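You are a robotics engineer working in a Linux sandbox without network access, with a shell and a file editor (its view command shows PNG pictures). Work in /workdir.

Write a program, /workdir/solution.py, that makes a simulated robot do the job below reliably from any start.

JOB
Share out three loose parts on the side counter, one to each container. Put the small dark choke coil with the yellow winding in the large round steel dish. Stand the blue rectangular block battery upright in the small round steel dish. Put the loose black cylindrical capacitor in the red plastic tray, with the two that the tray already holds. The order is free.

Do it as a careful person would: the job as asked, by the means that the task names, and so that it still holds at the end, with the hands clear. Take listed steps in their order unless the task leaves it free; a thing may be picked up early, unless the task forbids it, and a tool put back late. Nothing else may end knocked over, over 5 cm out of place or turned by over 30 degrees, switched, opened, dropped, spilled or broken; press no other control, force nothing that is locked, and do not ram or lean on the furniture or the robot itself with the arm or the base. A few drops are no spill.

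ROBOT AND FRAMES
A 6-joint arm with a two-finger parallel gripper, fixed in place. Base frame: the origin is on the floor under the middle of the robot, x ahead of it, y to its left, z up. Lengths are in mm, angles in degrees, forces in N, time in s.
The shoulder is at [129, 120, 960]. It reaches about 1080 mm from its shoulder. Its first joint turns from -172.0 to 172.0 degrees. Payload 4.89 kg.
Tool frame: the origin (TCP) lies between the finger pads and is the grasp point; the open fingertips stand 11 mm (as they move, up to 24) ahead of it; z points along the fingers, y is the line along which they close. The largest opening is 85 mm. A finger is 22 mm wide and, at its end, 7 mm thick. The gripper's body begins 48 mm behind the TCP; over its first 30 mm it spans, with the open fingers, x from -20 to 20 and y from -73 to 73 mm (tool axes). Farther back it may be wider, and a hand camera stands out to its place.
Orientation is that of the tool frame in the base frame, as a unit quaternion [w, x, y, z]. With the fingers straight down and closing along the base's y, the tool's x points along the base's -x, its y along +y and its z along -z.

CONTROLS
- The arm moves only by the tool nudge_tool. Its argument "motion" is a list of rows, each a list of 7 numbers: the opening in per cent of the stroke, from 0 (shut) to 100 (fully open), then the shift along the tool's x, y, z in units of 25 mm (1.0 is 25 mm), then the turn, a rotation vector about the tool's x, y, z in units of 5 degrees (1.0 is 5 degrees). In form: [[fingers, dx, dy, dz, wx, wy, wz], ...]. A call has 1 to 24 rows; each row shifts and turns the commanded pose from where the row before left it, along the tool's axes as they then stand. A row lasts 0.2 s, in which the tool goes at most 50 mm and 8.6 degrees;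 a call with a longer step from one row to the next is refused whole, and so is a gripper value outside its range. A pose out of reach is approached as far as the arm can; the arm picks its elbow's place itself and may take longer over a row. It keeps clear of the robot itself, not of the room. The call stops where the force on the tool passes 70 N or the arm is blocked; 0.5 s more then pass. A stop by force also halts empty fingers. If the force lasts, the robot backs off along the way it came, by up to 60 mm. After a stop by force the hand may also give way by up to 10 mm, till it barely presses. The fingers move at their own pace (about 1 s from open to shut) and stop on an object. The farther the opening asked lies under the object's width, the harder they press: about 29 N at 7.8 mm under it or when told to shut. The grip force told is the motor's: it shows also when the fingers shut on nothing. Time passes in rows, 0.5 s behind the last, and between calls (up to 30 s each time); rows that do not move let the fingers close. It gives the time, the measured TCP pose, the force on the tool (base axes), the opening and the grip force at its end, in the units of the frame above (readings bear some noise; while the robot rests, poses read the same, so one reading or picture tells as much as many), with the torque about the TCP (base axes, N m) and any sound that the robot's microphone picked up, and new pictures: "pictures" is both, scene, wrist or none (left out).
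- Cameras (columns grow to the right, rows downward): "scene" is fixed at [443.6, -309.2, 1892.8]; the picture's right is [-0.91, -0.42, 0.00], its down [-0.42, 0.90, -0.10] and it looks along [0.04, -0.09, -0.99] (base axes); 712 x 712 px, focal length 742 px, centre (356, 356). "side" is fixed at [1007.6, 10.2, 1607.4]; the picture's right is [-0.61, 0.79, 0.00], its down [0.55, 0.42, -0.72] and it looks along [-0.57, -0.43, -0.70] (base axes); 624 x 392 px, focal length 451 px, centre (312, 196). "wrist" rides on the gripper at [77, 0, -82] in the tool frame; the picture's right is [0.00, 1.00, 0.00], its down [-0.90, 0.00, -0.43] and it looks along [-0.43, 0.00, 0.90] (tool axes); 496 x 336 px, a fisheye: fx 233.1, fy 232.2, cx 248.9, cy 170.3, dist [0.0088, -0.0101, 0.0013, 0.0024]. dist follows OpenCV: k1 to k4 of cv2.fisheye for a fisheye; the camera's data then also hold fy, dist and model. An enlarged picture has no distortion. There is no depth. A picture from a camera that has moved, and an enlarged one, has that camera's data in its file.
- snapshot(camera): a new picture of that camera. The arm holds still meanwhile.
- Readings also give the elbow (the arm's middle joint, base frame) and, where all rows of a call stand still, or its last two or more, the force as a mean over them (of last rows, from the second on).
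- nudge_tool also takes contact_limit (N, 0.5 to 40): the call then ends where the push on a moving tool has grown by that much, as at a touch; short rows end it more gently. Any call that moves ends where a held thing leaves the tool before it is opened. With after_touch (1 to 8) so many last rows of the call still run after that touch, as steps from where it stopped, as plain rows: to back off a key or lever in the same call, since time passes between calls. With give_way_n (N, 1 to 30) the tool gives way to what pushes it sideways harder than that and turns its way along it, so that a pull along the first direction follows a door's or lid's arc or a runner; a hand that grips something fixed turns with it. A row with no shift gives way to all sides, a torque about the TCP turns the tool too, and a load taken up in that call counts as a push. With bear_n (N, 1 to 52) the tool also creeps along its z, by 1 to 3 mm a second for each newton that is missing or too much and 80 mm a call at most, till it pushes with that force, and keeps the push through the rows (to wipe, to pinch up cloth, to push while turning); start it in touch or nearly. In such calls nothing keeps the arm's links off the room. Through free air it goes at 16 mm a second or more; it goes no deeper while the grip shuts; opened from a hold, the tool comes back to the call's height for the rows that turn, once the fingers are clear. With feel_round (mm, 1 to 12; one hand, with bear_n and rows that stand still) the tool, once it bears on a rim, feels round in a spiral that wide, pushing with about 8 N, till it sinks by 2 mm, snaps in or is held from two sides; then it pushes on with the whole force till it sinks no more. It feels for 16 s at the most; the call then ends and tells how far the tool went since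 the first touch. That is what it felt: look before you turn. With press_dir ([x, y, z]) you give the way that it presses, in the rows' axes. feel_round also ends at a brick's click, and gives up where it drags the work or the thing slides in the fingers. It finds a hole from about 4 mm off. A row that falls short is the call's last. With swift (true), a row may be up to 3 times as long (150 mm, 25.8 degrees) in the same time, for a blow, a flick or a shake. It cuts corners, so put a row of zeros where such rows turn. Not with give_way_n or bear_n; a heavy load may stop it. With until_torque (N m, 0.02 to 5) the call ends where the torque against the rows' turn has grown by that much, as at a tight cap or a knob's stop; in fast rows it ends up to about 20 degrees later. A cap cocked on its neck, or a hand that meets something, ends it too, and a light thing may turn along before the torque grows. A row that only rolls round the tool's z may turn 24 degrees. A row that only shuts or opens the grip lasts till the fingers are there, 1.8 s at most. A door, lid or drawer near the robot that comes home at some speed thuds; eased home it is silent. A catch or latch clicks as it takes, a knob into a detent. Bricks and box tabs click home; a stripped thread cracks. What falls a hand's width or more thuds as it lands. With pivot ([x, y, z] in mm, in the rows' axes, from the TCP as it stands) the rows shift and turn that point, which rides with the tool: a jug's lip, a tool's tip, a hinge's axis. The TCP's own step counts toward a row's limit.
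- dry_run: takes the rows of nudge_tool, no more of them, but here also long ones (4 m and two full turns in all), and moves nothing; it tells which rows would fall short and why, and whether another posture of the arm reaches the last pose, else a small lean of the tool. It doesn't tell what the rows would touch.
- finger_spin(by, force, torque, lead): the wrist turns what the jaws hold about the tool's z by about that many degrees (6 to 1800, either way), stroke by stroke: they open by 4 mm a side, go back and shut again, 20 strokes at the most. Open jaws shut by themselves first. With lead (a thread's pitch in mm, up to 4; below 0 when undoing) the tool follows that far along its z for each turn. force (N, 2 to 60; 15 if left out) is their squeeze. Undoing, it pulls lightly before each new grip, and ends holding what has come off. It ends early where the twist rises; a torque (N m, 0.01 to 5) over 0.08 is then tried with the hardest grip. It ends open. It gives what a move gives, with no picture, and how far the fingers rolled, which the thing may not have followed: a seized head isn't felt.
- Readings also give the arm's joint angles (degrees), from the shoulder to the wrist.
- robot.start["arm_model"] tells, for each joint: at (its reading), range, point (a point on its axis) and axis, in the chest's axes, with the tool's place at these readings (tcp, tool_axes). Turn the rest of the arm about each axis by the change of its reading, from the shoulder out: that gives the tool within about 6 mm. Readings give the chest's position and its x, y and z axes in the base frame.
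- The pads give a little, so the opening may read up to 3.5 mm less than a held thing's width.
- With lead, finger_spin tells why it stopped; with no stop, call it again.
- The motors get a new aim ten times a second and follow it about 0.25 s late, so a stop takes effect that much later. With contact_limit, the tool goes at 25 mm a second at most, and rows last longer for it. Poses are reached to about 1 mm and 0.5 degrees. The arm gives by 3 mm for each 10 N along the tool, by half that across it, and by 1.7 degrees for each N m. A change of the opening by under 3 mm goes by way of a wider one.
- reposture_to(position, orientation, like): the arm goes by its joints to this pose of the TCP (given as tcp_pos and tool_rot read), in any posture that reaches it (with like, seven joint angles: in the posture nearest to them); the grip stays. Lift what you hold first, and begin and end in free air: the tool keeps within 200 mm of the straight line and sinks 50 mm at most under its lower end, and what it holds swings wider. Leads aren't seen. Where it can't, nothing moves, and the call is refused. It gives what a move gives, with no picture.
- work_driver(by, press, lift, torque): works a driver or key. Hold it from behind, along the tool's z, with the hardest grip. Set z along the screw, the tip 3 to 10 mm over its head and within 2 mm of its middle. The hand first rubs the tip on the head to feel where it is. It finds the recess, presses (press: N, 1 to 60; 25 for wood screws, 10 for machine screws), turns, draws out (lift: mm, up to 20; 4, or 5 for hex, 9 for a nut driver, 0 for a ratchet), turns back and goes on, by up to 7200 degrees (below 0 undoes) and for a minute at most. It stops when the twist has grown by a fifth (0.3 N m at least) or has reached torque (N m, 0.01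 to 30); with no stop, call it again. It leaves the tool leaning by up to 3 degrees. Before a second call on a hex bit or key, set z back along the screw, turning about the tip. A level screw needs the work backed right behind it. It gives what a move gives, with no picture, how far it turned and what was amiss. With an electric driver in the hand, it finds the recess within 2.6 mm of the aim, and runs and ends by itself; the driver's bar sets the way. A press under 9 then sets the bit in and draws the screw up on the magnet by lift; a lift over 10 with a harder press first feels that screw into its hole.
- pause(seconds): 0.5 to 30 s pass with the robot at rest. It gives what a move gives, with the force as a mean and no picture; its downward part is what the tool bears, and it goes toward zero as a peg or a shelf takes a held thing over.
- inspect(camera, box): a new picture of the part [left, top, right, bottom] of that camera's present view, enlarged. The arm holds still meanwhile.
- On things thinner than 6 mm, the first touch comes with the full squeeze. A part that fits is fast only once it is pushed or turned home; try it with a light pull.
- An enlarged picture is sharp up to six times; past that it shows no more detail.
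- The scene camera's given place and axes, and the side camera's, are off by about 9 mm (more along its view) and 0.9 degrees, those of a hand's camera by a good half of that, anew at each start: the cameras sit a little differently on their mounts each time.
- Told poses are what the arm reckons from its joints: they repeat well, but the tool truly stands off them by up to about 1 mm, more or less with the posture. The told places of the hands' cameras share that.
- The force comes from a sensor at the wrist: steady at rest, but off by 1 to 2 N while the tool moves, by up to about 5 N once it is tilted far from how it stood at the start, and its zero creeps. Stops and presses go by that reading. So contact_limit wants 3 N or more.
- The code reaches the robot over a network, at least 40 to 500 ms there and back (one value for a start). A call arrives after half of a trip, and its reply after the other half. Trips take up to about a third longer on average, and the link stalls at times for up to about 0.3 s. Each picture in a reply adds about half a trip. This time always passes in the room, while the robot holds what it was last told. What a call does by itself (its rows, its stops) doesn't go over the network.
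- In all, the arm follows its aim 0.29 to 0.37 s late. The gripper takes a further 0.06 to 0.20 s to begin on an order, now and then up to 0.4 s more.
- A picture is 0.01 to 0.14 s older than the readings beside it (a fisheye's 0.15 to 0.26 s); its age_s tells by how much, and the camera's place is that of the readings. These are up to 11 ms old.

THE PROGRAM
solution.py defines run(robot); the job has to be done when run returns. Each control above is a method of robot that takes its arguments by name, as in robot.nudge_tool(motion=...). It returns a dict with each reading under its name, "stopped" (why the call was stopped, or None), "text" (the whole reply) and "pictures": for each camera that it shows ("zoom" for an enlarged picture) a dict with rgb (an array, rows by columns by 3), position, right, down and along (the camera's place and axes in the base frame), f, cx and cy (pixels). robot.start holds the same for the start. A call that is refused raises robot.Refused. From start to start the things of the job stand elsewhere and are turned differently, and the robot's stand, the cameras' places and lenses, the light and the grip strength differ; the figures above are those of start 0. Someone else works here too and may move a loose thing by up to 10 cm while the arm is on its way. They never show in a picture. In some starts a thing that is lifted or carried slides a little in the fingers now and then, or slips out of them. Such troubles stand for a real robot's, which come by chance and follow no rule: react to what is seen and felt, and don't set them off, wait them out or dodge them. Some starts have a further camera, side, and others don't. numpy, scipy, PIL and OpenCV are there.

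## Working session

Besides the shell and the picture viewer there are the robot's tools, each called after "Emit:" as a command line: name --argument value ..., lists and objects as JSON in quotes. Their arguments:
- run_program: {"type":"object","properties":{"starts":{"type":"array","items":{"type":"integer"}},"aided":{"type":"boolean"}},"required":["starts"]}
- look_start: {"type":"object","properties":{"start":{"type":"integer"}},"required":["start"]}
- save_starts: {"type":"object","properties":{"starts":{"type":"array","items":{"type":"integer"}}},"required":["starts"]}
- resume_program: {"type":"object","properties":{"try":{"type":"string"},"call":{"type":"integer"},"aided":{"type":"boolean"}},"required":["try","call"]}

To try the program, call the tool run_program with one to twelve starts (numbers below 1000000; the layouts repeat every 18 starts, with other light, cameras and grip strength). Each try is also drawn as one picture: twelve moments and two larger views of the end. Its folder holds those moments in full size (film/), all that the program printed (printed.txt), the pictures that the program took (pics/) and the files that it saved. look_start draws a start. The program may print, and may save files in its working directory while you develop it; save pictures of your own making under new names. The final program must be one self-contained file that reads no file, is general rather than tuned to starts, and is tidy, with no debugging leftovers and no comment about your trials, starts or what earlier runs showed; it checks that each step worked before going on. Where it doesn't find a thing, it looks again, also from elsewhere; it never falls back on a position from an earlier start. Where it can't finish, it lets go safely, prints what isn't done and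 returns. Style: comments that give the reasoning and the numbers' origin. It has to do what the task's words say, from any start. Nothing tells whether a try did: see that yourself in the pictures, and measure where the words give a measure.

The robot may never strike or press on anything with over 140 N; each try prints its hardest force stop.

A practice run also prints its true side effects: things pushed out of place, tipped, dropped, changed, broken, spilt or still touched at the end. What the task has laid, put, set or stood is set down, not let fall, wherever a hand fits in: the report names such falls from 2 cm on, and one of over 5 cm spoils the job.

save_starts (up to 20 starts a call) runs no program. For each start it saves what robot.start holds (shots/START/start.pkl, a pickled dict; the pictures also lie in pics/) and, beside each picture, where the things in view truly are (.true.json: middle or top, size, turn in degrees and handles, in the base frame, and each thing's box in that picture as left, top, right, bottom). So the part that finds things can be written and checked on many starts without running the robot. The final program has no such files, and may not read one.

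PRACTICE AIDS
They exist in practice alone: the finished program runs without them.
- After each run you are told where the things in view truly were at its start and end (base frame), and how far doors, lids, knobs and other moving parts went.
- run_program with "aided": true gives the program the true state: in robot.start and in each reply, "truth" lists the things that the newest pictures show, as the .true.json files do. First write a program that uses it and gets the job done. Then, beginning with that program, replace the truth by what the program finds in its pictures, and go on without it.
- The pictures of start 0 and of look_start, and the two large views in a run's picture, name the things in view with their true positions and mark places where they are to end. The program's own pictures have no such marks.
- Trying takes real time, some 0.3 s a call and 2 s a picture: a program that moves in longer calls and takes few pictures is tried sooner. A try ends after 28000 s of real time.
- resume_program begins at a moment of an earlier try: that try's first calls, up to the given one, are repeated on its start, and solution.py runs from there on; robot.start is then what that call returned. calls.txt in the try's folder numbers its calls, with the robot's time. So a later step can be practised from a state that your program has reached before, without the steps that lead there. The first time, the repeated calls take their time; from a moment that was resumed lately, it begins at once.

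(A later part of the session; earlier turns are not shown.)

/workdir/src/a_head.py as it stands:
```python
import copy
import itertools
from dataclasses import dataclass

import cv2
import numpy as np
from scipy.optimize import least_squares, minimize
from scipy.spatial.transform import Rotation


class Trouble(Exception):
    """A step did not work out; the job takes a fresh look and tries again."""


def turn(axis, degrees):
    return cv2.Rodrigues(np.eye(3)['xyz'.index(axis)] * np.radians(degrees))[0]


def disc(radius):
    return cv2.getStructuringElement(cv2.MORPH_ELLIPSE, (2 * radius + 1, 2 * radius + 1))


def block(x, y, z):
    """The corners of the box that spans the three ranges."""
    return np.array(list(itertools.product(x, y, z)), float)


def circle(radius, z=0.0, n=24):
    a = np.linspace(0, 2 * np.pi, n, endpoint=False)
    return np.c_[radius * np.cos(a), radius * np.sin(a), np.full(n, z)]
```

```bash
cd /workdir && ls && ls runs && wc -l src/*.py && cat runs/007_start1/log.txt | cut -c1-220 | head -120
```

```text
__pycache__
build.sh
cal0.py
dev.py
lib0.py
pics
runs
sheet.py
shots
solution.py
src
start0
t1.py
t2.py
t3.py
t4.py
t5.py
tmp
002_start0
003_start0
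003_start4
003_start8
004_start0
004_start1
004_start13
005_start0
005_start1
005_start13
006_start20
006_start21
006_start22
006_start23
006_start24
006_start25
006_start26
006_start27
006_start28
006_start29
006_start30
006_start32
007_start1
007_start13
007_start7
   32 src/a_head.py
  101 src/aided.py
  125 src/arm0.py
   82 src/b_view.py
   62 src/c_cal.py
  206 src/d_find.py
  194 src/e_hand.py
  564 src/f_job.py
   40 src/z_debug.py
 1406 total
    go [480.0, 100.0, 1150.0, 0.0, 0.0] err [0.0, 0.6, -1.1, 0.0, 0.1]  gap 85.3 F [-0.7, -0.4, -0.1] t 4.2  
    go [640.2, -338.2, 1008.0, 40.0, 0.0] err [0.2, -0.5, 0.3, -0.0, -0.0]  gap 85.3 F [-0.4, 0.6, -0.1] t 9.4  
    go [607.1, -313.7, 1023.1, 40.0, 25.0] err [-0.4, 0.4, -0.8, -0.1, -0.1]  gap 85.3 F [0.2, -0.2, -0.5] t 12.3  
    go [567.3, -343.0, 1088.0, -45.0, 0.0] err [0.6, 0.7, 0.8, 0.3, 0.1]  gap 85.3 F [-0.5, -0.3, -0.3] t 16.9  
    go [531.0, -489.2, 1003.1, -130.0, 25.0] err [-0.5, 0.1, 0.1, -0.2, 0.3]  gap 85.3 F [-1.5, 0.3, -0.2] t 21.6  
    go [528.0, -299.3, 1048.0, -130.0, 0.0] err [0.7, 0.0, -0.7, -0.2, -0.4]  gap 85.3 F [-0.5, -1.2, -0.6] t 24.9  
CAL [570.6, -346.2, 789.5] [2.2, -1.3, 2.0, 0.6, -0.4, -0.4] [-4.1, -2.5, 15.1, 0.5, -0.0, -0.3] 4.5s
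    go [480.0, 100.0, 1150.0, 0.0, 0.0] err [-0.4, -0.2, 1.7, 0.0, 0.0]  gap 85.3 F [-0.4, -0.6, 0.3] t 34.9  
    go [480.0, 100.0, 1150.0, 0.0, 0.0] err [-0.7, -0.4, 0.9, 0.0, 0.0]  gap 85.3 F [-0.7, -0.4, 0.3] t 36.7  
  cand 4 tray 0.4s tray@[324.6, -352.5, 852.0] yaw -60 z[0.0, 0.0, 1.0] m0.97
  cand 4 small dish 0.2s small dish@[488.0, -512.2, 789.5] yaw 0 z[0.0, 0.0, 1.0] m0.77
  cand 4 large dish 0.3s large dish@[745.8, -583.1, 789.5] yaw 0 z[0.0, 0.0, 1.0] m0.73
  cand 13 battery 0.5s battery@[653.4, -269.1, 813.5] yaw 155 z[0.0, 0.0, 1.0] m0.82
  cand 13 battery 0.5s battery@[653.3, -269.3, 813.5] yaw 155 z[0.0, 0.0, 1.0] m0.81
  cand 13 capacitor 2.0s capacitor@[287.5, -211.6, 800.0] yaw 136 z[0.7, 0.7, 0.0] m0.91 capacitor@[645.6, -346.1, 804.5] yaw 17 z[0.0, 0.0, 1.0] m0.61 capacitor@[691.1, -394.7, 800.0] yaw 145 z[0.6, 0.8, 0.0] m0.64
  cand 13 capacitor 0.3s capacitor@[691.4, -716.4, 800.0] yaw -167 z[0.2, -1.0, 0.0] m0.60
  cand 13 capacitor 0.2s capacitor@[794.5, -155.4, 800.0] yaw 153 z[0.5, 0.9, 0.0] m0.63
  cand 13 capacitor 1.1s capacitor@[645.6, -346.1, 804.5] yaw 7 z[0.0, 0.0, 1.0] m0.60 capacitor@[691.1, -394.4, 800.0] yaw 144 z[0.6, 0.8, 0.0] m0.64 capacitor@[779.5, -149.0, 800.0] yaw -20 z[0.3, 0.9, 0.0] m0.64 capac
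  cand 13 capacitor 1.0s capacitor@[984.9, -406.6, 800.0] yaw 103 z[1.0, 0.2, 0.0] m0.72
  cand 13 choke 0.4s choke@[620.4, -308.3, 805.5] yaw 130 z[0.0, 0.0, 1.0] m0.88 choke@[620.3, -308.0, 805.5] yaw 130 z[0.0, 0.0, 1.0] m0.88
  cand 13 choke 0.4s choke@[620.3, -308.2, 805.5] yaw 130 z[0.0, 0.0, 1.0] m0.90 choke@[620.4, -308.2, 805.5] yaw 130 z[0.0, 0.0, 1.0] m0.90
  cand 13 old capacitor 0.4s old capacitor@[342.3, -321.4, 802.5] yaw 19 z[0.0, 0.0, 1.0] m0.64
  cand 13 old capacitor 0.5s old capacitor@[342.4, -321.5, 802.5] yaw 7 z[0.0, 0.0, 1.0] m0.67
SURVEY 10.9s missing [] 
   tray@[324.6, -352.5, 852.0] yaw -60 z[0.0, 0.0, 1.0] m0.97 
   small dish@[488.0, -512.2, 789.5] yaw 0 z[0.0, 0.0, 1.0] m0.77 
   large dish@[745.8, -583.1, 789.5] yaw 0 z[0.0, 0.0, 1.0] m0.73 
   battery@[653.4, -269.1, 813.5] yaw 155 z[0.0, 0.0, 1.0] m0.82 
   capacitor@[287.5, -211.6, 800.0] yaw 136 z[0.7, 0.7, 0.0] m0.91 
   choke@[620.3, -308.2, 805.5] yaw 130 z[0.0, 0.0, 1.0] m0.90
    go [706.6, -269.1, 970.4, 0.0, 15.0] err [0.6, 0.3, 1.7, -0.0, 0.2]  gap 85.3 F [0.2, 0.0, 0.4] t 57.4  
    go [706.6, -269.1, 970.4, 0.0, 15.0] err [0.0, -0.5, 0.4, 0.0, 0.2]  gap 85.3 F [-0.5, -0.2, 0.3] t 59.2  
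  cand 14 battery 0.7s battery@[653.0, -269.5, 813.5] yaw 154 z[0.0, 0.0, 1.0] m0.81
EXAMINE battery@[653.0, -269.5, 813.5] yaw 154 z[0.0, 0.0, 1.0] m0.81  4883
  place small dish 10.7 [488.0, -512.2, 836.4, 0.0, 0.0] 0.1s
  place small dish 10.4 [491.7, -511.2, 835.9, 15.0, 15.0] 0.1s
PLAN battery [653.0, -269.5, 832.4, 64.1, 0.0] 26 42 0 room 8.0 0.5s
    go [653.0, -269.5, 912.5, 64.1, 0.0] err [-0.6, -0.3, -0.4, -0.0, -0.1]  gap 41.8 F [0.3, 0.1, 0.1] t 66.7  
    go [653.0, -269.5, 887.5, 64.1, 0.0] err [0.8, -0.3, -0.6, 0.4, -0.1]  gap 41.8 F [-0.2, 0.0, 0.0] t 68.8  
  settle 15 battery@[653.5, -269.4, 813.5] yaw 153 z[0.0, 0.0, 1.0] m0.82 [0.4, 0.0, 0.0]
    go [653.2, -269.4, 832.4, 64.1, 0.0] err [-0.4, 0.4, 0.0, -0.2, -0.4]  gap 41.8 F [-0.2, 0.1, 0.0] t 72.5  
    go [652.8, -268.9, 862.7, 63.9, -0.4] err [-0.4, 0.4, -0.4, 0.0, 0.3]  gap 26.3 F [-0.5, 0.1, -0.9] t 76.8  
PICKED 26.3
  place small dish 10.7 [488.0, -512.2, 836.4, 75.0, 0.0] 0.1s
    go [652.4, -268.5, 902.3, 63.9, -0.1] err [0.5, -1.0, 0.1, 0.0, 0.0]  gap 26.3 F [-0.5, -0.4, -1.2] t 78.9  
    go [488.0, -512.2, 902.3, 75.0, 0.0] err [0.0, 0.1, 0.0, -0.2, 0.1]  gap 26.3 F [-0.7, 0.7, -0.3] t 82.8  
    go [488.0, -512.2, 882.4, 75.0, 0.0] err [0.0, 0.1, -0.5, 0.3, 0.1]  gap 26.3 F [-0.7, 0.0, -0.2] t 84.8  
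  cand 16 small dish 0.0s small dish@[487.4, -512.1, 789.5] yaw 0 z[0.0, 0.0, 1.0] m0.82
    go [488.0, -512.2, 858.4, 75.0, 0.0] err [-0.1, 0.3, -0.1, 0.3, 0.1]  gap 26.3 F [-0.4, -0.4, 0.3] t 87.4  
    go [488.0, -512.2, 829.4, 75.0, 0.0] err [0.0, -0.0, 7.3, -0.2, 0.1] STOP gap 26.3 F [-0.2, 0.1, 1.1] t 92.0 stopped in row 18: the force on the tool changed by as much as was ask 
    go [488.0, -512.2, 829.4, 75.0, 0.0] err [0.0, -0.0, 7.3, -0.2, 0.1] STOP gap 26.3 F [-0.4, 0.0, 1.1] t 93.6 stopped in row 3: the force on the tool changed by as much as was aske 
    go [488.0, -512.2, 881.7, 74.7, 0.1] err [-0.1, 0.3, -0.4, 0.1, 0.0]  gap 38.5 F [-0.5, 0.2, 0.0] t 98.0  
SET
    go [487.9, -511.9, 921.3, 74.8, 0.1] err [-0.1, -0.4, 0.6, 0.0, 0.0]  gap 38.5 F [-0.2, 0.3, -0.5] t 100.1  
    go [497.2, -459.9, 970.4, 80.0, 15.0] err [0.8, -0.1, 0.1, 0.2, 0.0]  gap 38.5 F [-0.4, -0.1, 0.0] t 102.3  
  cand 17 battery 0.6s battery@[487.9, -512.5, 817.5] yaw 165 z[0.0, 0.0, 1.0] m0.90
EXAMINE battery@[487.9, -512.5, 817.5] yaw 165 z[0.0, 0.0, 1.0] m0.90 home 0
    go [296.7, -159.3, 970.4, 80.0, 15.0] err [1.1, 1.0, -0.7, -0.1, 0.0]  gap 38.5 F [-0.3, 0.1, 0.1] t 107.5  
    go [296.7, -159.3, 970.4, 80.0, 15.0] err [-0.5, -0.5, 0.6, -0.2, -0.1]  gap 38.5 F [0.4, 0.9, -0.1] t 109.3  
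  cand 18 capacitor 1.2s capacitor@[198.5, -288.8, 800.0] yaw 132 z[-0.7, -0.7, 0.0] m0.63 capacitor@[188.8, -274.9, 800.0] yaw -103 z[-1.0, 0.2, 0.0] m0.62
    go [207.8, -236.4, 970.4, 80.0, 15.0] err [0.1, 0.0, 0.3, -0.1, -0.2]  gap 38.5 F [0.5, 0.4, -0.2] t 113.3  
  cand 19 capacitor 1.4s capacitor@[129.1, -353.8, 800.0] yaw 171 z[-0.2, -1.0, 0.0] m0.67 capacitor@[186.2, -302.7, 800.0] yaw -43 z[-0.7, -0.7, 0.0] m0.66
    go [155.7, -307.8, 970.4, 60.0, 15.0] err [0.4, -0.7, -0.1, 0.0, 0.2]  gap 38.5 F [-0.1, 0.6, -0.3] t 117.6  
    go [480.0, 100.0, 1150.0, 0.0, 0.0] err [-1.4, 1.4, 0.6, 0.2, -0.2]  gap 38.5 F [-0.6, -0.1, 0.0] t 123.0  
    go [480.0, 100.0, 1150.0, 0.0, 0.0] err [0.0, -0.3, -0.4, -0.2, -0.1]  gap 38.5 F [-0.6, 0.1, 0.1] t 124.8  
  cand 29 capacitor 2.1s capacitor@[287.4, -211.6, 800.0] yaw 135 z[0.7, 0.7, 0.0] m0.91 capacitor@[645.7, -346.1, 804.5] yaw 28 z[0.0, 0.0, 1.0] m0.61 capacitor@[691.0, -394.7, 800.0] yaw 145 z[0.6, 0.8, 0.0] m0.64
  cand 29 capacitor 0.5s capacitor@[691.7, -716.7, 800.0] yaw 11 z[0.2, -1.0, 0.0] m0.61
  cand 29 capacitor 0.2s capacitor@[794.5, -155.4, 800.0] yaw 153 z[0.5, 0.9, 0.0] m0.63
  cand 29 capacitor 0.9s capacitor@[690.7, -394.7, 800.0] yaw 146 z[0.6, 0.8, 0.0] m0.65 capacitor@[807.1, -175.1, 800.0] yaw -26 z[0.4, 0.9, 0.0] m0.63 capacitor@[782.7, -149.5, 800.0] yaw 150 z[0.5, 0.9, 0.0] m0.63
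  cand 29 capacitor 0.8s capacitor@[985.5, -407.7, 800.0] yaw 104 z[1.0, 0.2, 0.0] m0.70
  cand 29 old capacitor 0.4s old capacitor@[342.4, -321.4, 802.5] yaw 8 z[0.0, 0.0, 1.0] m0.63
  cand 29 old capacitor 0.6s old capacitor@[342.4, -321.4, 802.5] yaw -4 z[0.0, 0.0, 1.0] m0.67
SURVEY 7.8s missing [] 
   tray@[324.6, -352.5, 852.0] yaw -60 z[0.0, 0.0, 1.0] m0.97 
   small dish@[488.0, -512.2, 789.5] yaw 0 z[0.0, 0.0, 1.0] m0.77 
   large dish@[745.8, -583.1, 789.5] yaw 0 z[0.0, 0.0, 1.0] m0.73 
   battery@[487.9, -512.5, 817.5] yaw 165 z[0.0, 0.0, 1.0] m0.90 
   choke@[620.3, -308.2, 805.5] yaw 130 z[0.0, 0.0, 1.0] m0.90 
   capacitor@[287.4, -211.6, 800.0] yaw 135 z[0.7, 0.7, 0.0] m0.91
    go [340.5, -211.6, 970.4, 0.0, 15.0] err [-0.1, -0.3, 0.6, 0.3, 0.3]  gap 38.5 F [-0.5, -0.3, -0.1] t 141.9  
  cand 30 capacitor 1.0s capacitor@[163.7, -202.5, 800.0] yaw 90 z[-1.0, 0.0, 0.0] m0.66
  ! examine it is nowhere to be seen
    go [673.5, -308.2, 970.4, 0.0, 15.0] err [0.3, -0.0, 1.5, -0.2, 0.1]  gap 38.5 F [-0.3, -0.3, 0.6] t 147.2  
    go [673.5, -308.2, 970.4, 0.0, 15.0] err [0.5, -0.3, 0.6, -0.2, -0.1]  gap 38.5 F [-0.1, -0.2, 0.4] t 148.9  
  cand 31 choke 0.3s choke@[619.8, -308.0, 805.5] yaw 130 z[0.0, 0.0, 1.0] m0.92 choke@[619.9, -308.1, 805.5] yaw 131 z[0.0, 0.0, 1.0] m0.92
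EXAMINE choke@[619.8, -308.0, 805.5] yaw 130 z[0.0, 0.0, 1.0] m0.92  1798
  place large dish 10.5 [730.8, -583.1, 830.8, 0.0, 0.0] 0.2s
  place large dish 12.0 [742.1, -583.1, 832.9, 0.0, -15.0] 0.1s
  place large dish 11.4 [747.7, -579.9, 832.9, 60.0, 15.0] 0.2s
PLAN choke [617.4, -305.2, 818.9, -49.9, -15.0] 33 49 0 room 27.8 0.7s
    go [617.4, -305.2, 896.5, -49.9, -15.0] err [0.3, -0.5, 0.2, 0.2, -0.4]  gap 49.3 F [-1.2, 0.6, 0.6] t 155.3  
    go [617.4, -305.2, 871.5, -49.9, -15.0] err [0.2, -0.5, 0.1, -0.2, -0.1]  gap 49.3 F [-0.8, 0.5, 0.0] t 157.2  
  settle 32 choke@[619.4, -308.0, 805.5] yaw 131 z[0.0, 0.0, 1.0] m0.83 [-0.4, 0.1, 0.0]
    go [617.2, -305.1, 818.9, -49.9, -15.0] err [-0.1, 0.3, 0.1, 0.1, 0.1]  gap 49.3 F [-0.7, 0.5, -0.2] t 161.1  
    go [617.1, -304.7, 849.2, -49.7, -14.9] err [-0.2, 0.3, -1.1, 0.1, -0.1]  gap 33.5 F [-0.7, 0.1, -2.2] t 165.4  
PICKED 33.5
  place large dish 12.0 [743.2, -580.5, 832.9, -45.0, -15.0] 0.1s
    go [616.9, -304.4, 888.1, -49.7, -15.0] err [-0.1, -0.1, 0.3, -0.1, -0.0]  gap 33.5 F [-1.0, 0.6, -2.0] t 167.5  
    go [743.2, -580.5, 890.9, -45.0, -15.0] err [-0.6, -0.6, 0.0, -0.2, -0.0]  gap 33.5 F [-1.0, 0.2, -1.6] t 171.6  
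  cand 33 large dish 0.0s large dish@[744.3, -584.9, 789.5] yaw 0 z[0.0, 0.0, 1.0] m0.82
    go [743.2, -580.5, 854.9, -45.0, -15.0] err [-0.0, 0.1, 0.0, -0.2, -0.0]  gap 33.5 F [-1.2, 0.5, -1.3] t 174.9  
    go [743.2, -580.5, 825.9, -45.0, -15.0] err [-0.2, 0.5, 7.1, 0.3, 0.1] STOP gap 33.5 F [-0.5, 0.2, 0.1] t 179.5 stopped in row 19: the force on the tool changed by as much as was ask 
    go [743.2, -580.5, 825.9, -45.0, -15.0] err [-0.3, 0.5, 7.1, 0.3, 0.1] STOP gap 33.5 F [-0.7, 0.4, 0.4] t 181.3 stopped in row 4: the force on the tool changed by as much as was aske 
    go [742.9, -580.0, 877.9, -44.7, -14.9] err [0.0, 0.5, -0.1, -0.1, -0.2]  gap 44.6 F [-0.9, 0.4, -1.0] t 185.4  
SET
    go [742.9, -579.5, 897.8, -44.8, -15.1] err [0.0, -0.4, 0.1, 0.0, 0.1]  gap 44.6 F [-1.0, -0.5, -0.4] t 187.4  
    go [695.6, -600.8, 970.4, -160.0, 15.0] err [-0.6, 0.2, 0.0, -0.0, -0.3]  gap 44.6 F [-0.6, 0.4, -0.1] t 192.3  
  cand 34 choke 0.3s choke@[746.8, -583.0, 819.5] yaw 135 z[0.0, 0.0, 1.0] m0.93 choke@[746.7, -582.5, 819.5] yaw 135 z[0.0, 0.0, 1.0] m0.93
EXAMINE choke@[746.8, -583.0, 819.5] yaw 135 z[0.0, 0.0, 1.0] m0.93 home 1150
    go [113.7, -220.7, 970.4, -160.0, 15.0] err [0.7, 0.5, -0.5, -0.1, 0.3]  gap 44.6 F [-0.8, -0.2, -0.1] t 198.6  
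  cand 35 capacitor 1.3s capacitor@[98.9, -320.7, 800.0] yaw 153 z[-0.5, -0.9, 0.0] m0.80 capacitor@[131.4, -124.8, 800.0] yaw 42 z[-0.7, 0.7, 0.0] m0.63
  ! glide the arm fell short of its aim
  ! examine the arm fell short of its aim
  ! glide the arm fell short of its aim
  ! examine the arm fell short of its aim
  ! glide the arm fell short of its aim
  ! examine the arm fell short of its aim
  ! glide the arm fell short of its aim
  ! examine the arm fell short of its aim
  ! glide the arm fell short of its aim
```

```bash
cd /workdir && cat src/a_head.py src/b_view.py src/c_cal.py
```

```text
import copy
import functools
import itertools
from dataclasses import dataclass

import cv2
import numpy as np
from scipy.optimize import least_squares, minimize
from scipy.spatial.transform import Rotation


class Trouble(Exception):
    """A step did not work out; the job takes a fresh look and tries again."""


def turn(axis, degrees):
    return cv2.Rodrigues(np.eye(3)['xyz'.index(axis)] * np.radians(degrees))[0]


def disc(radius):
    return cv2.getStructuringElement(cv2.MORPH_ELLIPSE, (2 * radius + 1, 2 * radius + 1))


def block(x, y, z):
    """The corners of the box that spans the three ranges."""
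    return np.array(list(itertools.product(x, y, z)), float)


def circle(radius, z=0.0, n=24):
    a = np.linspace(0, 2 * np.pi, n, endpoint=False)
    return np.c_[radius * np.cos(a), radius * np.sin(a), np.full(n, z)]


class View:
    """A pinhole picture with its camera. `seen` marks pixels that the robot does not hide."""

    def __init__(self, rgb, seen, eye, axes, focal, middle, grey=(150, 155, 155)):
        self.rgb, self.seen, self.eye, self.axes = rgb, seen, eye, axes
        self.focal, self.middle = focal, np.asarray(middle, float)
        # The counter is the only large neutral surface, so it gives white balance and exposure.
        pixels = rgb[::3, ::3][seen[::3, ::3]].astype(float)
        neutral = pixels[(pixels.min(1) > 70) & (pixels.max(1) < 1.25 * pixels.min(1))]
        self.grey = np.median(neutral, 0) if len(neutral) > 0.1 * seen[::3, ::3].size else np.array(grey)

    @classmethod
    def of(cls, picture):
        rgb = np.ascontiguousarray(picture['rgb'])
        axes = np.c_[picture['right'], picture['down'], picture['along']]
        return cls(rgb, np.ones(rgb.shape[:2], bool), np.array(picture['position'], float), axes,
                   picture['f'], (picture['cx'] - 0.5, picture['cy'] - 0.5))

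    def remounted(self, error):
        """This view with its mount's error (mm and degrees, camera axes) taken into account."""
        view = copy.copy(self)
        view.eye = self.eye + self.axes @ error[:3]
        view.axes = self.axes @ cv2.Rodrigues(np.radians(error[3:]))[0]
        return view

    def project(self, points):
        local = (points - self.eye) @ self.axes
        return local[..., :2] / np.maximum(local[..., 2:], 1.0) * self.focal + self.middle

    def lift(self, pixels, z):
        """Where the rays through the pixels meet the level z."""
        flat = (np.asarray(pixels, float) - self.middle) / self.focal
        rays = np.concatenate([flat, np.ones_like(flat[..., :1])], -1) @ self.axes.T
        return self.eye + rays * (z - self.eye[2]) / rays[..., 2:]

    def field(self, z):
        """The middle of the picture on the level z, and half the side of a square that holds it."""
        size = np.array(self.seen.shape[::-1])
        centre = self.lift(size / 2, z)
        half = 0.75 * size.max() * np.linalg.norm(centre - self.eye) / self.focal
        return centre, min(half, 600.0)

    def fill(self, canvas, points, value):
        """Paints the outline of the convex body with these corners (to 1/16 pixel)."""
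        outline = cv2.convexHull(np.round(16 * self.project(points)).clip(-3e5, 3e5).astype(np.int32))
        cv2.fillConvexPoly(canvas, outline, value, shift=4)

    def mask(self, bodies, margin):
        canvas = np.zeros(self.seen.shape, np.uint8)
        for points in bodies:
            self.fill(canvas, points, 1)
        return cv2.dilate(canvas, disc(margin)) > 0

    def without(self, bodies):
        """This view with whatever the bodies hide, and a rim of 3 pixels, marked as unseen."""
        view = copy.copy(self)
        view.seen = self.seen & ~self.mask(bodies, 3)
        return view

    def plan(self, centre, half, scale):
        """The square round `centre` seen straight down from the same eye, at `scale` mm a pixel.

        Columns run along the base's x and rows against its y; things keep their parallax.
        """
        n = int(2 * half / scale) + 1
        axes = np.diag([1.0, -1.0, -1.0])
        local = axes @ (centre - self.eye)
        focal, middle = local[2] / scale, (n - 1) / 2 - local[:2] / scale
        lens = lambda f, c: np.array([[f, 0, c[0]], [0, f, c[1]], [0, 0, 1]])
        warp = lens(self.focal, self.middle) @ self.axes.T @ axes @ np.linalg.inv(lens(focal, middle))
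        shrink = scale * self.focal / np.linalg.norm(local)
        source = cv2.GaussianBlur(self.rgb, (0, 0), 0.4 * shrink) if shrink > 1.5 else self.rgb
        rgb, seen = (cv2.warpPerspective(image, warp, (n, n), flags=cv2.INTER_LINEAR | cv2.WARP_INVERSE_MAP)
                     for image in (source, self.seen.astype(np.uint8) * 255))
        ahead = warp[2, 0] * np.arange(n) + warp[2, 1] * np.arange(n)[:, None] + warp[2, 2] > 0
        return View(rgb, (seen == 255) & ahead, self.eye, axes, focal, middle, self.grey)

    def logs(self):
        """Log brightness of red, green and blue over the counter's; the 6 calms dark grain."""
        return np.log((self.rgb + 6.0) / (self.grey + 6.0)).astype(np.float32).transpose(2, 0, 1)


def match_texture(first, second, reach):
    """Pixel pairs at which two plans of the same square show the same speckles."""
    grains, usable = [], []
    for plan in (first, second):
        logs = plan.logs()
        level = logs.mean(0)
        grains.append(cv2.GaussianBlur(level, (0, 0), 1) - cv2.GaussianBlur(level, (0, 0), 5))
        # Only the counter is flat: leave out whatever is dark or coloured.
        usable.append(plan.seen & (logs.min(0) > -0.6))
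    w, pairs = 20, []
    for v, u in itertools.product(range(w + reach, len(level) - w - reach, 24), repeat=2):
        tile = np.s_[v - w:v + w, u - w:u + w]
        if not (usable[0][tile].all() and usable[1][tile].all()):
            continue
        around = grains[1][v - w - reach:v + w + reach, u - w - reach:u + w + reach]
        score = cv2.matchTemplate(around, grains[0][tile], cv2.TM_CCOEFF_NORMED)
        _, peak, _, (a, b) = cv2.minMaxLoc(score)
        if peak > 0.45 and 0 < a < 2 * reach and 0 < b < 2 * reach:
            # A parabola through the peak and its neighbours gives the fraction of a pixel.
            low, high = score[[b, b - 1], [a - 1, a]], score[[b, b + 1], [a + 1, a]]
            shift = np.array([a, b]) - reach + (low - high) / (2 * (low + high - 2 * peak) - 1e-9)
            pairs.append([(u, v), (u, v) + shift])
    return np.array(pairs, float).reshape(-1, 2, 2)


def calibrate(hand_views, scene_view, centre):
    """Mount errors of the hand and scene cameras (six numbers each) and the counter's height, or None.

    All views show the counter's speckles. The arm's poses are good to 1 mm, so the mount errors
    and the height are those that make the views agree on where each speckle lies.
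    """
    def corrected(x):
        return [view.remounted(x[:6]) for view in hand_views] + [scene_view.remounted(x[6:12])]

    def misfit(x):
        views = corrected(x)
        errors = []
        for i, j, first, second in matches:
            points = views[i].lift(first, x[12])
            depth = (points - views[j].eye) @ views[j].axes[:, 2:]
            errors.append(((views[j].project(points) - second) * depth / views[j].focal).ravel())
        return np.concatenate(errors + [x[:12] / spread])

    # A weak pull toward the told mounts: several times their stated errors.
    spread = np.repeat([20.0, 2.0, 40.0, 4.0], 3)
    x = np.r_[np.zeros(12), centre[2]]
    for reach in (48, 6):
        views, matches = corrected(x), []
        plans = [view.plan(np.r_[centre[:2], x[12]], 220 + reach, 1.0) for view in views]
        for i, j in itertools.combinations(range(len(views)), 2):
            pairs = match_texture(plans[i], plans[j], reach)
            if len(pairs):
                matches.append((i, j, views[i].project(plans[i].lift(pairs[:, 0], x[12])),
                                views[j].project(plans[j].lift(pairs[:, 1], x[12]))))
        # Each picture needs a fair number of matches; a clear counter gives several hundred.
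        if len(views) < 5 or any(sum(len(m[2]) for m in matches if k in m[:2]) < 30 for k in range(len(views))):
            return None
        for loss in ('soft_l1', 'cauchy'):
            x = least_squares(misfit, x, loss=loss, f_scale=0.6, x_scale=np.r_[spread, 20]).x
    return x if np.median(abs(misfit(x))) < 0.6 else None
```

```bash
cd /workdir && cat src/d_find.py
```

```text
@dataclass(frozen=True, eq=False)
class Kind:
    """A thing's shape: convex pieces with their colours, round its middle, z up as it stands."""
    name: str
    pieces: list        # (colour, corners); the first colour is the one it is sought by
    rests: list         # the ways in which it can rest, each good for half a turn of yaw
    scale: float = 0.5  # mm a pixel at which it is matched

    @property
    def corners(self):
        return np.vstack([corners for _, corners in self.pieces])


def can(name, radius, height, rests):
    """A black capacitor; its bare metal top takes up three quarters of its width."""
    body = np.vstack([circle(radius, -height / 2), circle(radius, height / 2)])
    return Kind(name, [('dark', body), ('pale', circle(0.76 * radius, height / 2))], rests)


UP = np.eye(3)
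CHOKE = Kind('choke', [('yellow', block((-12.5, 12.5), (7, 16.5), (-10, 10))),
                       ('yellow', block((-12.5, 12.5), (-7, -16.5), (-10, 10))),
                       ('dark', block((-20, 20), (-7, 7), (-16, 16)))],
             [UP, turn('y', 90), turn('x', 90)])
BATTERY = Kind('battery', [('blue', block((-13, 13), (-8.5, 8.5), (-24, 21))),
                           ('pale', np.vstack([circle(3, z) + (6.3, 0, 0) for z in (21, 24)])),
                           ('pale', np.vstack([circle(3, z) - (6.3, 0, 0) for z in (21, 24)]))],
               [UP, turn('x', 90), turn('x', -90), turn('y', 90), turn('y', -90)])
CAPACITOR = can('capacitor', 10.5, 30, [UP, turn('x', 90), turn('x', -90)])
OLD_CAPACITOR = can('old capacitor', 7.7, 18, [UP])
# The tray is a storage bin: two long walls and a back of full height, and a low front.
TRAY = Kind('tray', [('red', block((-74, -70), (-114, 117), (-62.5, 62.5))),
                     ('red', block((70, 74), (-114, 117), (-62.5, 62.5))),
                     ('red', block((-74, 74), (113, 117), (-62.5, 62.5))),
                     ('red', block((-74, 74), (-114, -110), (-62.5, 6))),
                     ('red', block((-74, 74), (-114, 117), (-62.5, -58.5)))],
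            [UP, turn('z', 180)], 1.5)


@dataclass(frozen=True)
class Dish:
    name: str
    rim: float          # radius of the rim
    height: float       # of the rim over the counter
    flat: float         # radius of the flat floor
    floor: float        # its height over the counter


SMALL_DISH = Dish('small dish', 45, 18, 32, 4)
LARGE_DISH = Dish('large dish', 74, 40, 62, 14)


@dataclass
class Thing:
    kind: object
    centre: np.ndarray
    axes: np.ndarray
    match: float = 0.0  # how well the picture bore it out, 0 to 1

    @classmethod
    def resting(cls, kind, rest, floor, x, y, yaw):
        return cls(kind, np.array([x, y, floor - (kind.corners @ rest[2]).min()]), turn('z', yaw) @ rest)

    def place(self, points):
        return points @ self.axes.T + self.centre

    @property
    def corners(self):
        return self.place(self.kind.corners)

    @property
    def upright(self):
        return self.axes[2, 2] > 0.9


def evidence(view, colour):
    """How much each pixel speaks for the colour: 1 for, -1 against, 0 where hidden.

    The limits lie about halfway between the counter and the things, in log brightness: yellow
    lacks 0.8 of blue, the battery has 0.4 more blue than green, the tray 0.4 to 1 more red, and
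    cores and capacitors are 0.75 or more darker, where shadows are 0.45. The orange glue gun
    has more red than yellow does and less blue than red does.
    """
    r, g, b = logs = view.logs()
    value = {'yellow': lambda: np.minimum((g - b - 0.42) / 0.15, (0.42 - r + g) / 0.1),
             'blue': lambda: (b - np.maximum(g, r) - 0.17) / 0.08,
             'red': lambda: np.minimum((r - g - 0.33) / 0.08, (0.3 - g + b) / 0.1),
             'dark': lambda: np.minimum((-0.55 - logs.max(0)) / 0.15, (0.42 - abs(g - b)) / 0.15),
             'pale': lambda: np.minimum(logs.min(0) / 0.3, 0.5)}[colour]()
    return np.clip(value, -1, 1) * view.seen


def paint(view, thing):
    """For each of the thing's colours, the pixels that would show it."""
    colours = list(dict.fromkeys(colour for colour, _ in thing.kind.pieces))
    pieces = [(colour, thing.place(corners)) for colour, corners in thing.kind.pieces]
    canvas = np.zeros(view.seen.shape, np.uint8)
    for colour, corners in sorted(pieces, key=lambda piece: -np.linalg.norm(piece[1].mean(0) - view.eye)):
        view.fill(canvas, corners, 1 + colours.index(colour))
    return {colour: canvas == 1 + i for i, colour in enumerate(colours)}


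def surroundings(view, thing, scale):
    """A plan round the thing, with room for a search, and the evidence for its colours."""
    half = 1.35 * np.linalg.norm(thing.kind.corners, axis=1).max() + 20
    plan = view.plan(thing.centre, half, scale)
    return plan, {colour: evidence(plan, colour) for colour, _ in thing.kind.pieces}


def settle(view, thing):
    """Shifts and turns the thing on its support till it best covers its colours in the view."""
    plan, votes = surroundings(view, thing, thing.kind.scale)
    size = np.linalg.norm(thing.kind.corners[:, :2], axis=1).max()

    def moved(x):
        return Thing(thing.kind, thing.centre + (x[0], x[1], 0), turn('z', np.degrees(x[2] / size)) @ thing.axes)

    def cost(x):
        return -sum(votes[colour][mask].sum() for colour, mask in paint(plan, moved(x)).items())

    step = 4 * thing.kind.scale
    best = minimize(cost, np.zeros(3), method='Nelder-Mead', options=dict(
        initial_simplex=step * np.vstack([np.zeros(3), np.eye(3)]), xatol=step / 20, fatol=np.inf))
    thing = moved(best.x)

    # The match is intersection over union, within 8 pixels of the outline: a piece of a larger
    # thing (a choke's core or blue winding) fails by what sticks out, a smaller thing by what is
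    # left bare.
    masks = paint(plan, thing)
    whole = np.any(list(masks.values()), 0)
    masks.pop('pale', None)
    coloured = np.any(list(masks.values()), 0)
    rivals = ('red',) if thing.kind is TRAY else ('dark', 'yellow', 'blue')
    shown = np.any([evidence(plan, colour) > 0 for colour in rivals], 0)
    near = cv2.dilate(whole.astype(np.uint8), disc(8)) > 0
    common = sum((votes[colour][mask] > 0).sum() for colour, mask in masks.items())
    if whole.any() and plan.seen[whole].mean() > 0.6:
        thing.match = common / max(((coloured | shown) & near & plan.seen).sum(), 1)
    return thing, -best.fun


def fit(view, kind, spot, floor):
    """The likeliest pose of such a thing near the spot: every rest, every 15 degrees of yaw."""
    scale = 2 * kind.scale
    plan, votes = surroundings(view, Thing.resting(kind, UP, floor, *spot[:2], 0), scale)
    reach = len(plan.seen) // 6
    votes = {colour: np.pad(vote, reach) for colour, vote in votes.items()}
    starts = []
    for rest in kind.rests:
        tries = []
        for yaw in range(0, 180, 15):
            thing = Thing.resting(kind, rest, floor, *spot[:2], yaw)
            score = sum(cv2.matchTemplate(votes[colour], mask.astype(np.float32), cv2.TM_CCORR)
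                        for colour, mask in paint(plan, thing).items())
            _, peak, _, (u, v) = cv2.minMaxLoc(score)
            thing.centre += (scale * (u - reach), scale * (reach - v), 0)
            tries.append((peak, thing))
        starts.append(max(tries, key=lambda entry: entry[0]))
    top = max(peak for peak, _ in starts)
    results = [settle(view, thing) for peak, thing in starts if peak >= top - 0.25 * abs(top)]
    return max(results, key=lambda result: result[1])[0]


def blobs(view, kind, z):
    """Spots on the level z where the kind's colour gathers over about the area it would."""
    scale = 2 * kind.scale
    plan = view.plan(*view.field(z), scale)
    mask = (evidence(plan, kind.pieces[0][0]) > 0).astype(np.uint8)
    area = np.prod(np.ptp(kind.corners, axis=0)[:2]) / scale ** 2
    spots = []
    # Each patch counts as it is, and again joined to those within 16 pixels: a winding shows as
    # two halves, and a capacitor's ring may be broken.
    for image in (cv2.morphologyEx(mask, cv2.MORPH_CLOSE, disc(8)), mask):
        for outline in cv2.findContours(image, cv2.RETR_LIST, cv2.CHAIN_APPROX_SIMPLE)[0]:
            hull = cv2.moments(cv2.convexHull(outline))
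            if 0.1 < hull['m00'] / area < 8:
                spot = plan.lift((hull['m10'] / hull['m00'], hull['m01'] / hull['m00']), z)
                if all(np.linalg.norm(spot - other) > 12 * scale for other in spots):
                    spots.append(spot)
    return spots


def find_dish(view, dish, counter):
    """Steel has the counter's colour, so a dish is found by its rim: a circle of radial edges."""
    centre, half = view.field(counter + dish.height)
    plan = view.plan(centre, half + dish.rim, 1.0)
    level = cv2.GaussianBlur(plan.logs().mean(0), (0, 0), 0.8)
    slope = cv2.Sobel(level, cv2.CV_32F, 1, 0) + 1j * cv2.Sobel(level, cv2.CV_32F, 0, 1)
    seen = cv2.erode(plan.seen.astype(np.uint8), disc(3)).astype(np.float32)
    # Squaring makes light-to-dark and dark-to-light edges alike; weak ones fade out.
    edges = slope ** 2 / (abs(slope) ** 2 + 0.15 ** 2) * seen
    span = np.arange(-dish.rim - 5, dish.rim + 6)
    offset = span + 1j * span[:, None]
    ring = np.exp(-0.5 * (abs(offset) - dish.rim) ** 2)
    ring /= ring.sum()
    radial = ring * np.exp(2j * np.angle(offset))

    def along(image, weights):
        return cv2.matchTemplate(image.astype(np.float32), weights.astype(np.float32), cv2.TM_CCORR)

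    score = (along(edges.real, radial.real) + along(edges.imag, radial.imag)) / np.maximum(along(seen, ring), 0.7)
    _, peak, _, corner = cv2.minMaxLoc(score)
    x, y, _ = plan.lift(np.add(corner, dish.rim + 5), centre[2])
    return Thing(dish, np.array([x, y, counter]), UP, peak)
```

```bash
cd /workdir && cat src/e_hand.py
```

```text
# A pose is (x, y, z, yaw, tilt) of the TCP. The fingers always close along a level line: yaw turns
# the hand about the vertical, and a positive tilt raises the camera's side.
UPWARD = np.array([0, 0, 1.0, 0, 0])
HAND_EYE = np.array([77.0, 0, -82])


def orient(yaw, tilt):
    return turn('z', yaw) @ np.diag([-1.0, 1.0, -1.0]) @ turn('y', tilt)


def carried(points, pose):
    """Points of the tool frame, in the base frame."""
    return points @ orient(*pose[3:]).T + pose[:3]


def tip_ahead(gap):
    """The fingers swing on 57 mm links: the tips lead the TCP by 11 mm open and 24 mm shut."""
    return np.sqrt(57 ** 2 - (gap / 2 - 6) ** 2) - 32.7


def finger_pieces(gap):
    """Pads, their backs, the linkages and the palm as convex pieces in the tool frame."""
    face, tip = gap / 2, tip_ahead(gap)
    side = [block((-11, 11), (face, face + 7.5), (tip, tip - 38)),
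            block((-8, 8), (face + 7, face + 14), (tip - 6, tip - 38)),
            np.vstack([block((-18, 18), (face, face + 24), (tip - 38,)),
                       block((-18, 18), (face + 32,), (tip - 44,)),
                       block((-18, 18), (10, 62 + gap / 8), (-68, -90))])]
    return side + [piece * (1, -1, 1) for piece in side] + [block((-20, 20), (-21, 21), (-48, -90))]


def edge_points(pieces):
    """Points about 5 mm apart on the edges and diagonals of convex pieces."""
    points = np.vstack([np.linspace(a, b, int(np.linalg.norm(a - b) / 5) + 2)
                        for piece in pieces for a, b in itertools.combinations(piece, 2)
                        if (abs(a - b) < 1e-6).any()])
    # Of the points that share a 5 mm cell, a corner is kept before any other.
    points = np.vstack([*pieces, points])
    return points[np.unique(np.round(points / 5), axis=0, return_index=True)[1]]


@functools.lru_cache(maxsize=None)
def hand_points(gap):
    camera, bracket = block((62, 98), (-17, 17), (-82, -114)), block((38, 62), (-10, 10), (-103,))
    socket = block((-54, -30), (-18, 18), (-83, -120))
    barrel = [circle(40, z) for z in (-100, -120, -150, -180)]
    return np.vstack([edge_points(finger_pieces(gap) + [camera, bracket, socket]), *barrel])


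class Obstacles:
    """What stands on the counter, as a map of heights with 1 mm cells."""
    HALF = 650

    def __init__(self, centre):
        self.origin, self.counter = centre[:2] - self.HALF, centre[2]
        self.tops = np.zeros((2 * self.HALF,) * 2, np.uint8)
        self.layers = None

    def cells(self, points):
        return np.clip(np.round(points[..., :2] - self.origin), 0, 2 * self.HALF - 1).astype(np.int32)

    def add(self, thing):
        tops = np.zeros_like(self.tops)
        if isinstance(thing.kind, Dish):
            dish, middle = thing.kind, tuple(self.cells(thing.centre).tolist())
            cv2.circle(tops, middle, dish.rim + 1, dish.height, -1)
            cv2.circle(tops, middle, (dish.rim + dish.flat) // 2, (dish.height + dish.floor) // 2, -1)
            cv2.circle(tops, middle, dish.flat, 0, -1)
        else:
            # The tray's floor is left out, and its low front counts as a full wall.
            pieces = [corners for _, corners in thing.kind.pieces[:4]]
            top = int(thing.corners[:, 2].max() - self.counter + 0.5)
            for corners in pieces:
                cv2.fillConvexPoly(tops, cv2.convexHull(self.cells(thing.place(corners))), top)
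        self.tops = np.maximum(self.tops, tops)

    def add_spots(self, points, height):
        u, v = self.cells(points).T
        self.tops[v, u] = np.maximum(self.tops[v, u], height)

    def clearance(self, points):
        """The least distance of each set of points (last but one axis) from any obstacle.

        Obstacles are solid down to the counter, so this also holds for the way straight up.
        """
        if self.layers is None:
            self.layers = [(cv2.distanceTransform((self.tops < top).astype(np.uint8), cv2.DIST_L2, 5),
                            self.counter + top) for top in np.unique(self.tops)[1:]]
        cells = self.cells(points)
        index = cells[..., 1] * 2 * self.HALF + cells[..., 0]
        least = np.full(points.shape[:-2], 1e6)
        for distance, top in self.layers:
            squares = distance.ravel()[index] ** 2 + np.maximum(points[..., 2] - top, 0) ** 2
            least = np.minimum(least, squares.min(-1))
        return np.sqrt(least)


class Arm:
    def __init__(self, robot):
        self.robot, self.reading = robot, robot.start
        self.model = {key: np.array(value) for key, value in robot.start['arm_model'].items()}
        self.opening = 85.0

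    @property
    def gap(self):
        return self.reading['finger_gap']

    @property
    def axes(self):
        return Rotation.from_quat(np.roll(self.reading['tool_rot'], -1)).as_matrix()

    @property
    def pose(self):
        axes, joints = self.axes, self.reading['joint angles']
        yaw = np.degrees(np.arctan2(-axes[0, 1], axes[1, 1]))
        # Yaw is counted on through whole turns, as the first and last joints tell, so that a move
        # between two reachable poses never winds the wrist into its stop.
        yaw += 360 * round((joints[0] - joints[-1] - yaw) / 360)
        return np.r_[self.reading['tcp_pos'], yaw, np.degrees(np.arctan2(axes[2, 0], -axes[2, 2]))]

    def forward(self, joints):
        """TCP, tool axes, and a point and the direction of each joint's axis, in the base frame."""
        model, lines = self.model, []
        rot, shift = np.array(self.reading['chest axes']).T, np.array(self.reading['chest position'])
        for angle, point, axis in zip(np.radians(joints - model['at']), model['point'], model['axis']):
            lines.append((rot @ point + shift, rot @ axis))
            step = cv2.Rodrigues(axis * angle)[0]
            rot, shift = rot @ step, shift + rot @ (point - step @ point)
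        return rot @ model['tcp'] + shift, rot @ model['tool_axes'].T, *np.array(lines).transpose(1, 0, 2)

    def links(self, pose):
        """Points along forearm and wrist at the pose; None unless it is comfortably in reach."""
        joints = np.array(self.reading['joint angles'], float)
        joints[-1] -= pose[3] - self.pose[3]
        goal, (low, high) = orient(*pose[3:]), self.model['range'].T
        for _ in range(16):
            tcp, axes, points, directions = self.forward(joints)
            # A radian of orientation weighs like 300 mm of position.
            miss = np.r_[pose[:3] - tcp, 300 * cv2.Rodrigues(goal @ axes.T)[0].ravel()]
            if np.linalg.norm(miss) < 1:
                break
            jacobian = np.c_[np.cross(directions, tcp - points), 300 * directions].T
            step = np.degrees(np.linalg.lstsq(jacobian, miss, rcond=1e-4)[0])
            joints = np.clip(joints + step * min(1, 25 / abs(step).max()), low, high)
        else:
            return None
        # Keep 12 degrees off each stop (so off a stretched elbow) and 30 off a flat wrist.
        if np.minimum(joints - low, high - joints)[high > low].min() < 12 or not 30 < joints[5] < 150:
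            return None
        chain = [*points[3:6], points[6] - 100 * axes[:, 2]]
        return np.vstack([np.linspace(a, b, 8) for a, b in zip(chain, chain[1:])])

    def send(self, rows, **options):
        motion = [[self.opening / 0.85, *map(float, row)] for row in rows]
        self.reading = self.robot.nudge_tool(motion=motion, pictures='none', **options)
        return bool(self.reading['stopped'])

    def fingers(self, opening):
        self.opening = float(np.clip(opening, 0, 85))
        self.send(np.zeros((2, 6)))

    def glide(self, goal, step, **options):
        """Goes straight to the pose, by `step` mm a row at most. Tells whether it was stopped."""
        while True:
            start, position, axes = self.pose, self.pose[:3], self.axes
            way = goal - start
            lean = Rotation.from_matrix(orient(*start[3:]).T @ axes).as_rotvec()
            angle = np.linalg.norm(way[3:]) + np.degrees(np.linalg.norm(lean))
            count = int(max(np.linalg.norm(way[:3]) / step, angle / 7.5)) + 1
            # Free moves ease in and out, so that nothing held is jerked and the arm ends at rest.
            pace = np.ones(count) if options else np.r_[0.35, 0.7, np.ones(count - 1), 0.6, 0.25]
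            shares, rows = (np.cumsum(pace) / pace.sum())[:24], []
            for share in shares:
                pose = start + share * way
                turned = orient(*pose[3:]) @ Rotation.from_rotvec((1 - share) * lean).as_matrix()
                rows.append(np.r_[axes.T @ (pose[:3] - position) / 25,
                                  Rotation.from_matrix(axes.T @ turned).as_rotvec(degrees=True) / 5])
                position, axes = pose[:3], turned
            if self.send(rows, **options):
                return True
            if abs(self.pose - pose).max() > 6:
                raise Trouble('the arm fell short of its aim')
            if len(pace) <= 24:
                return False

    def move(self, goal, step=35):
        if abs(goal - self.pose).max() > 0.8 and self.glide(goal, step):
            raise Trouble(f'a move was stopped: {self.reading["stopped"]}')

    def feel(self, goal, step):
        """A slow move that ends at a touch of 4 N (the sensor wanders by 2). Tells whether it did."""
        return self.glide(goal, step, contact_limit=4)
```

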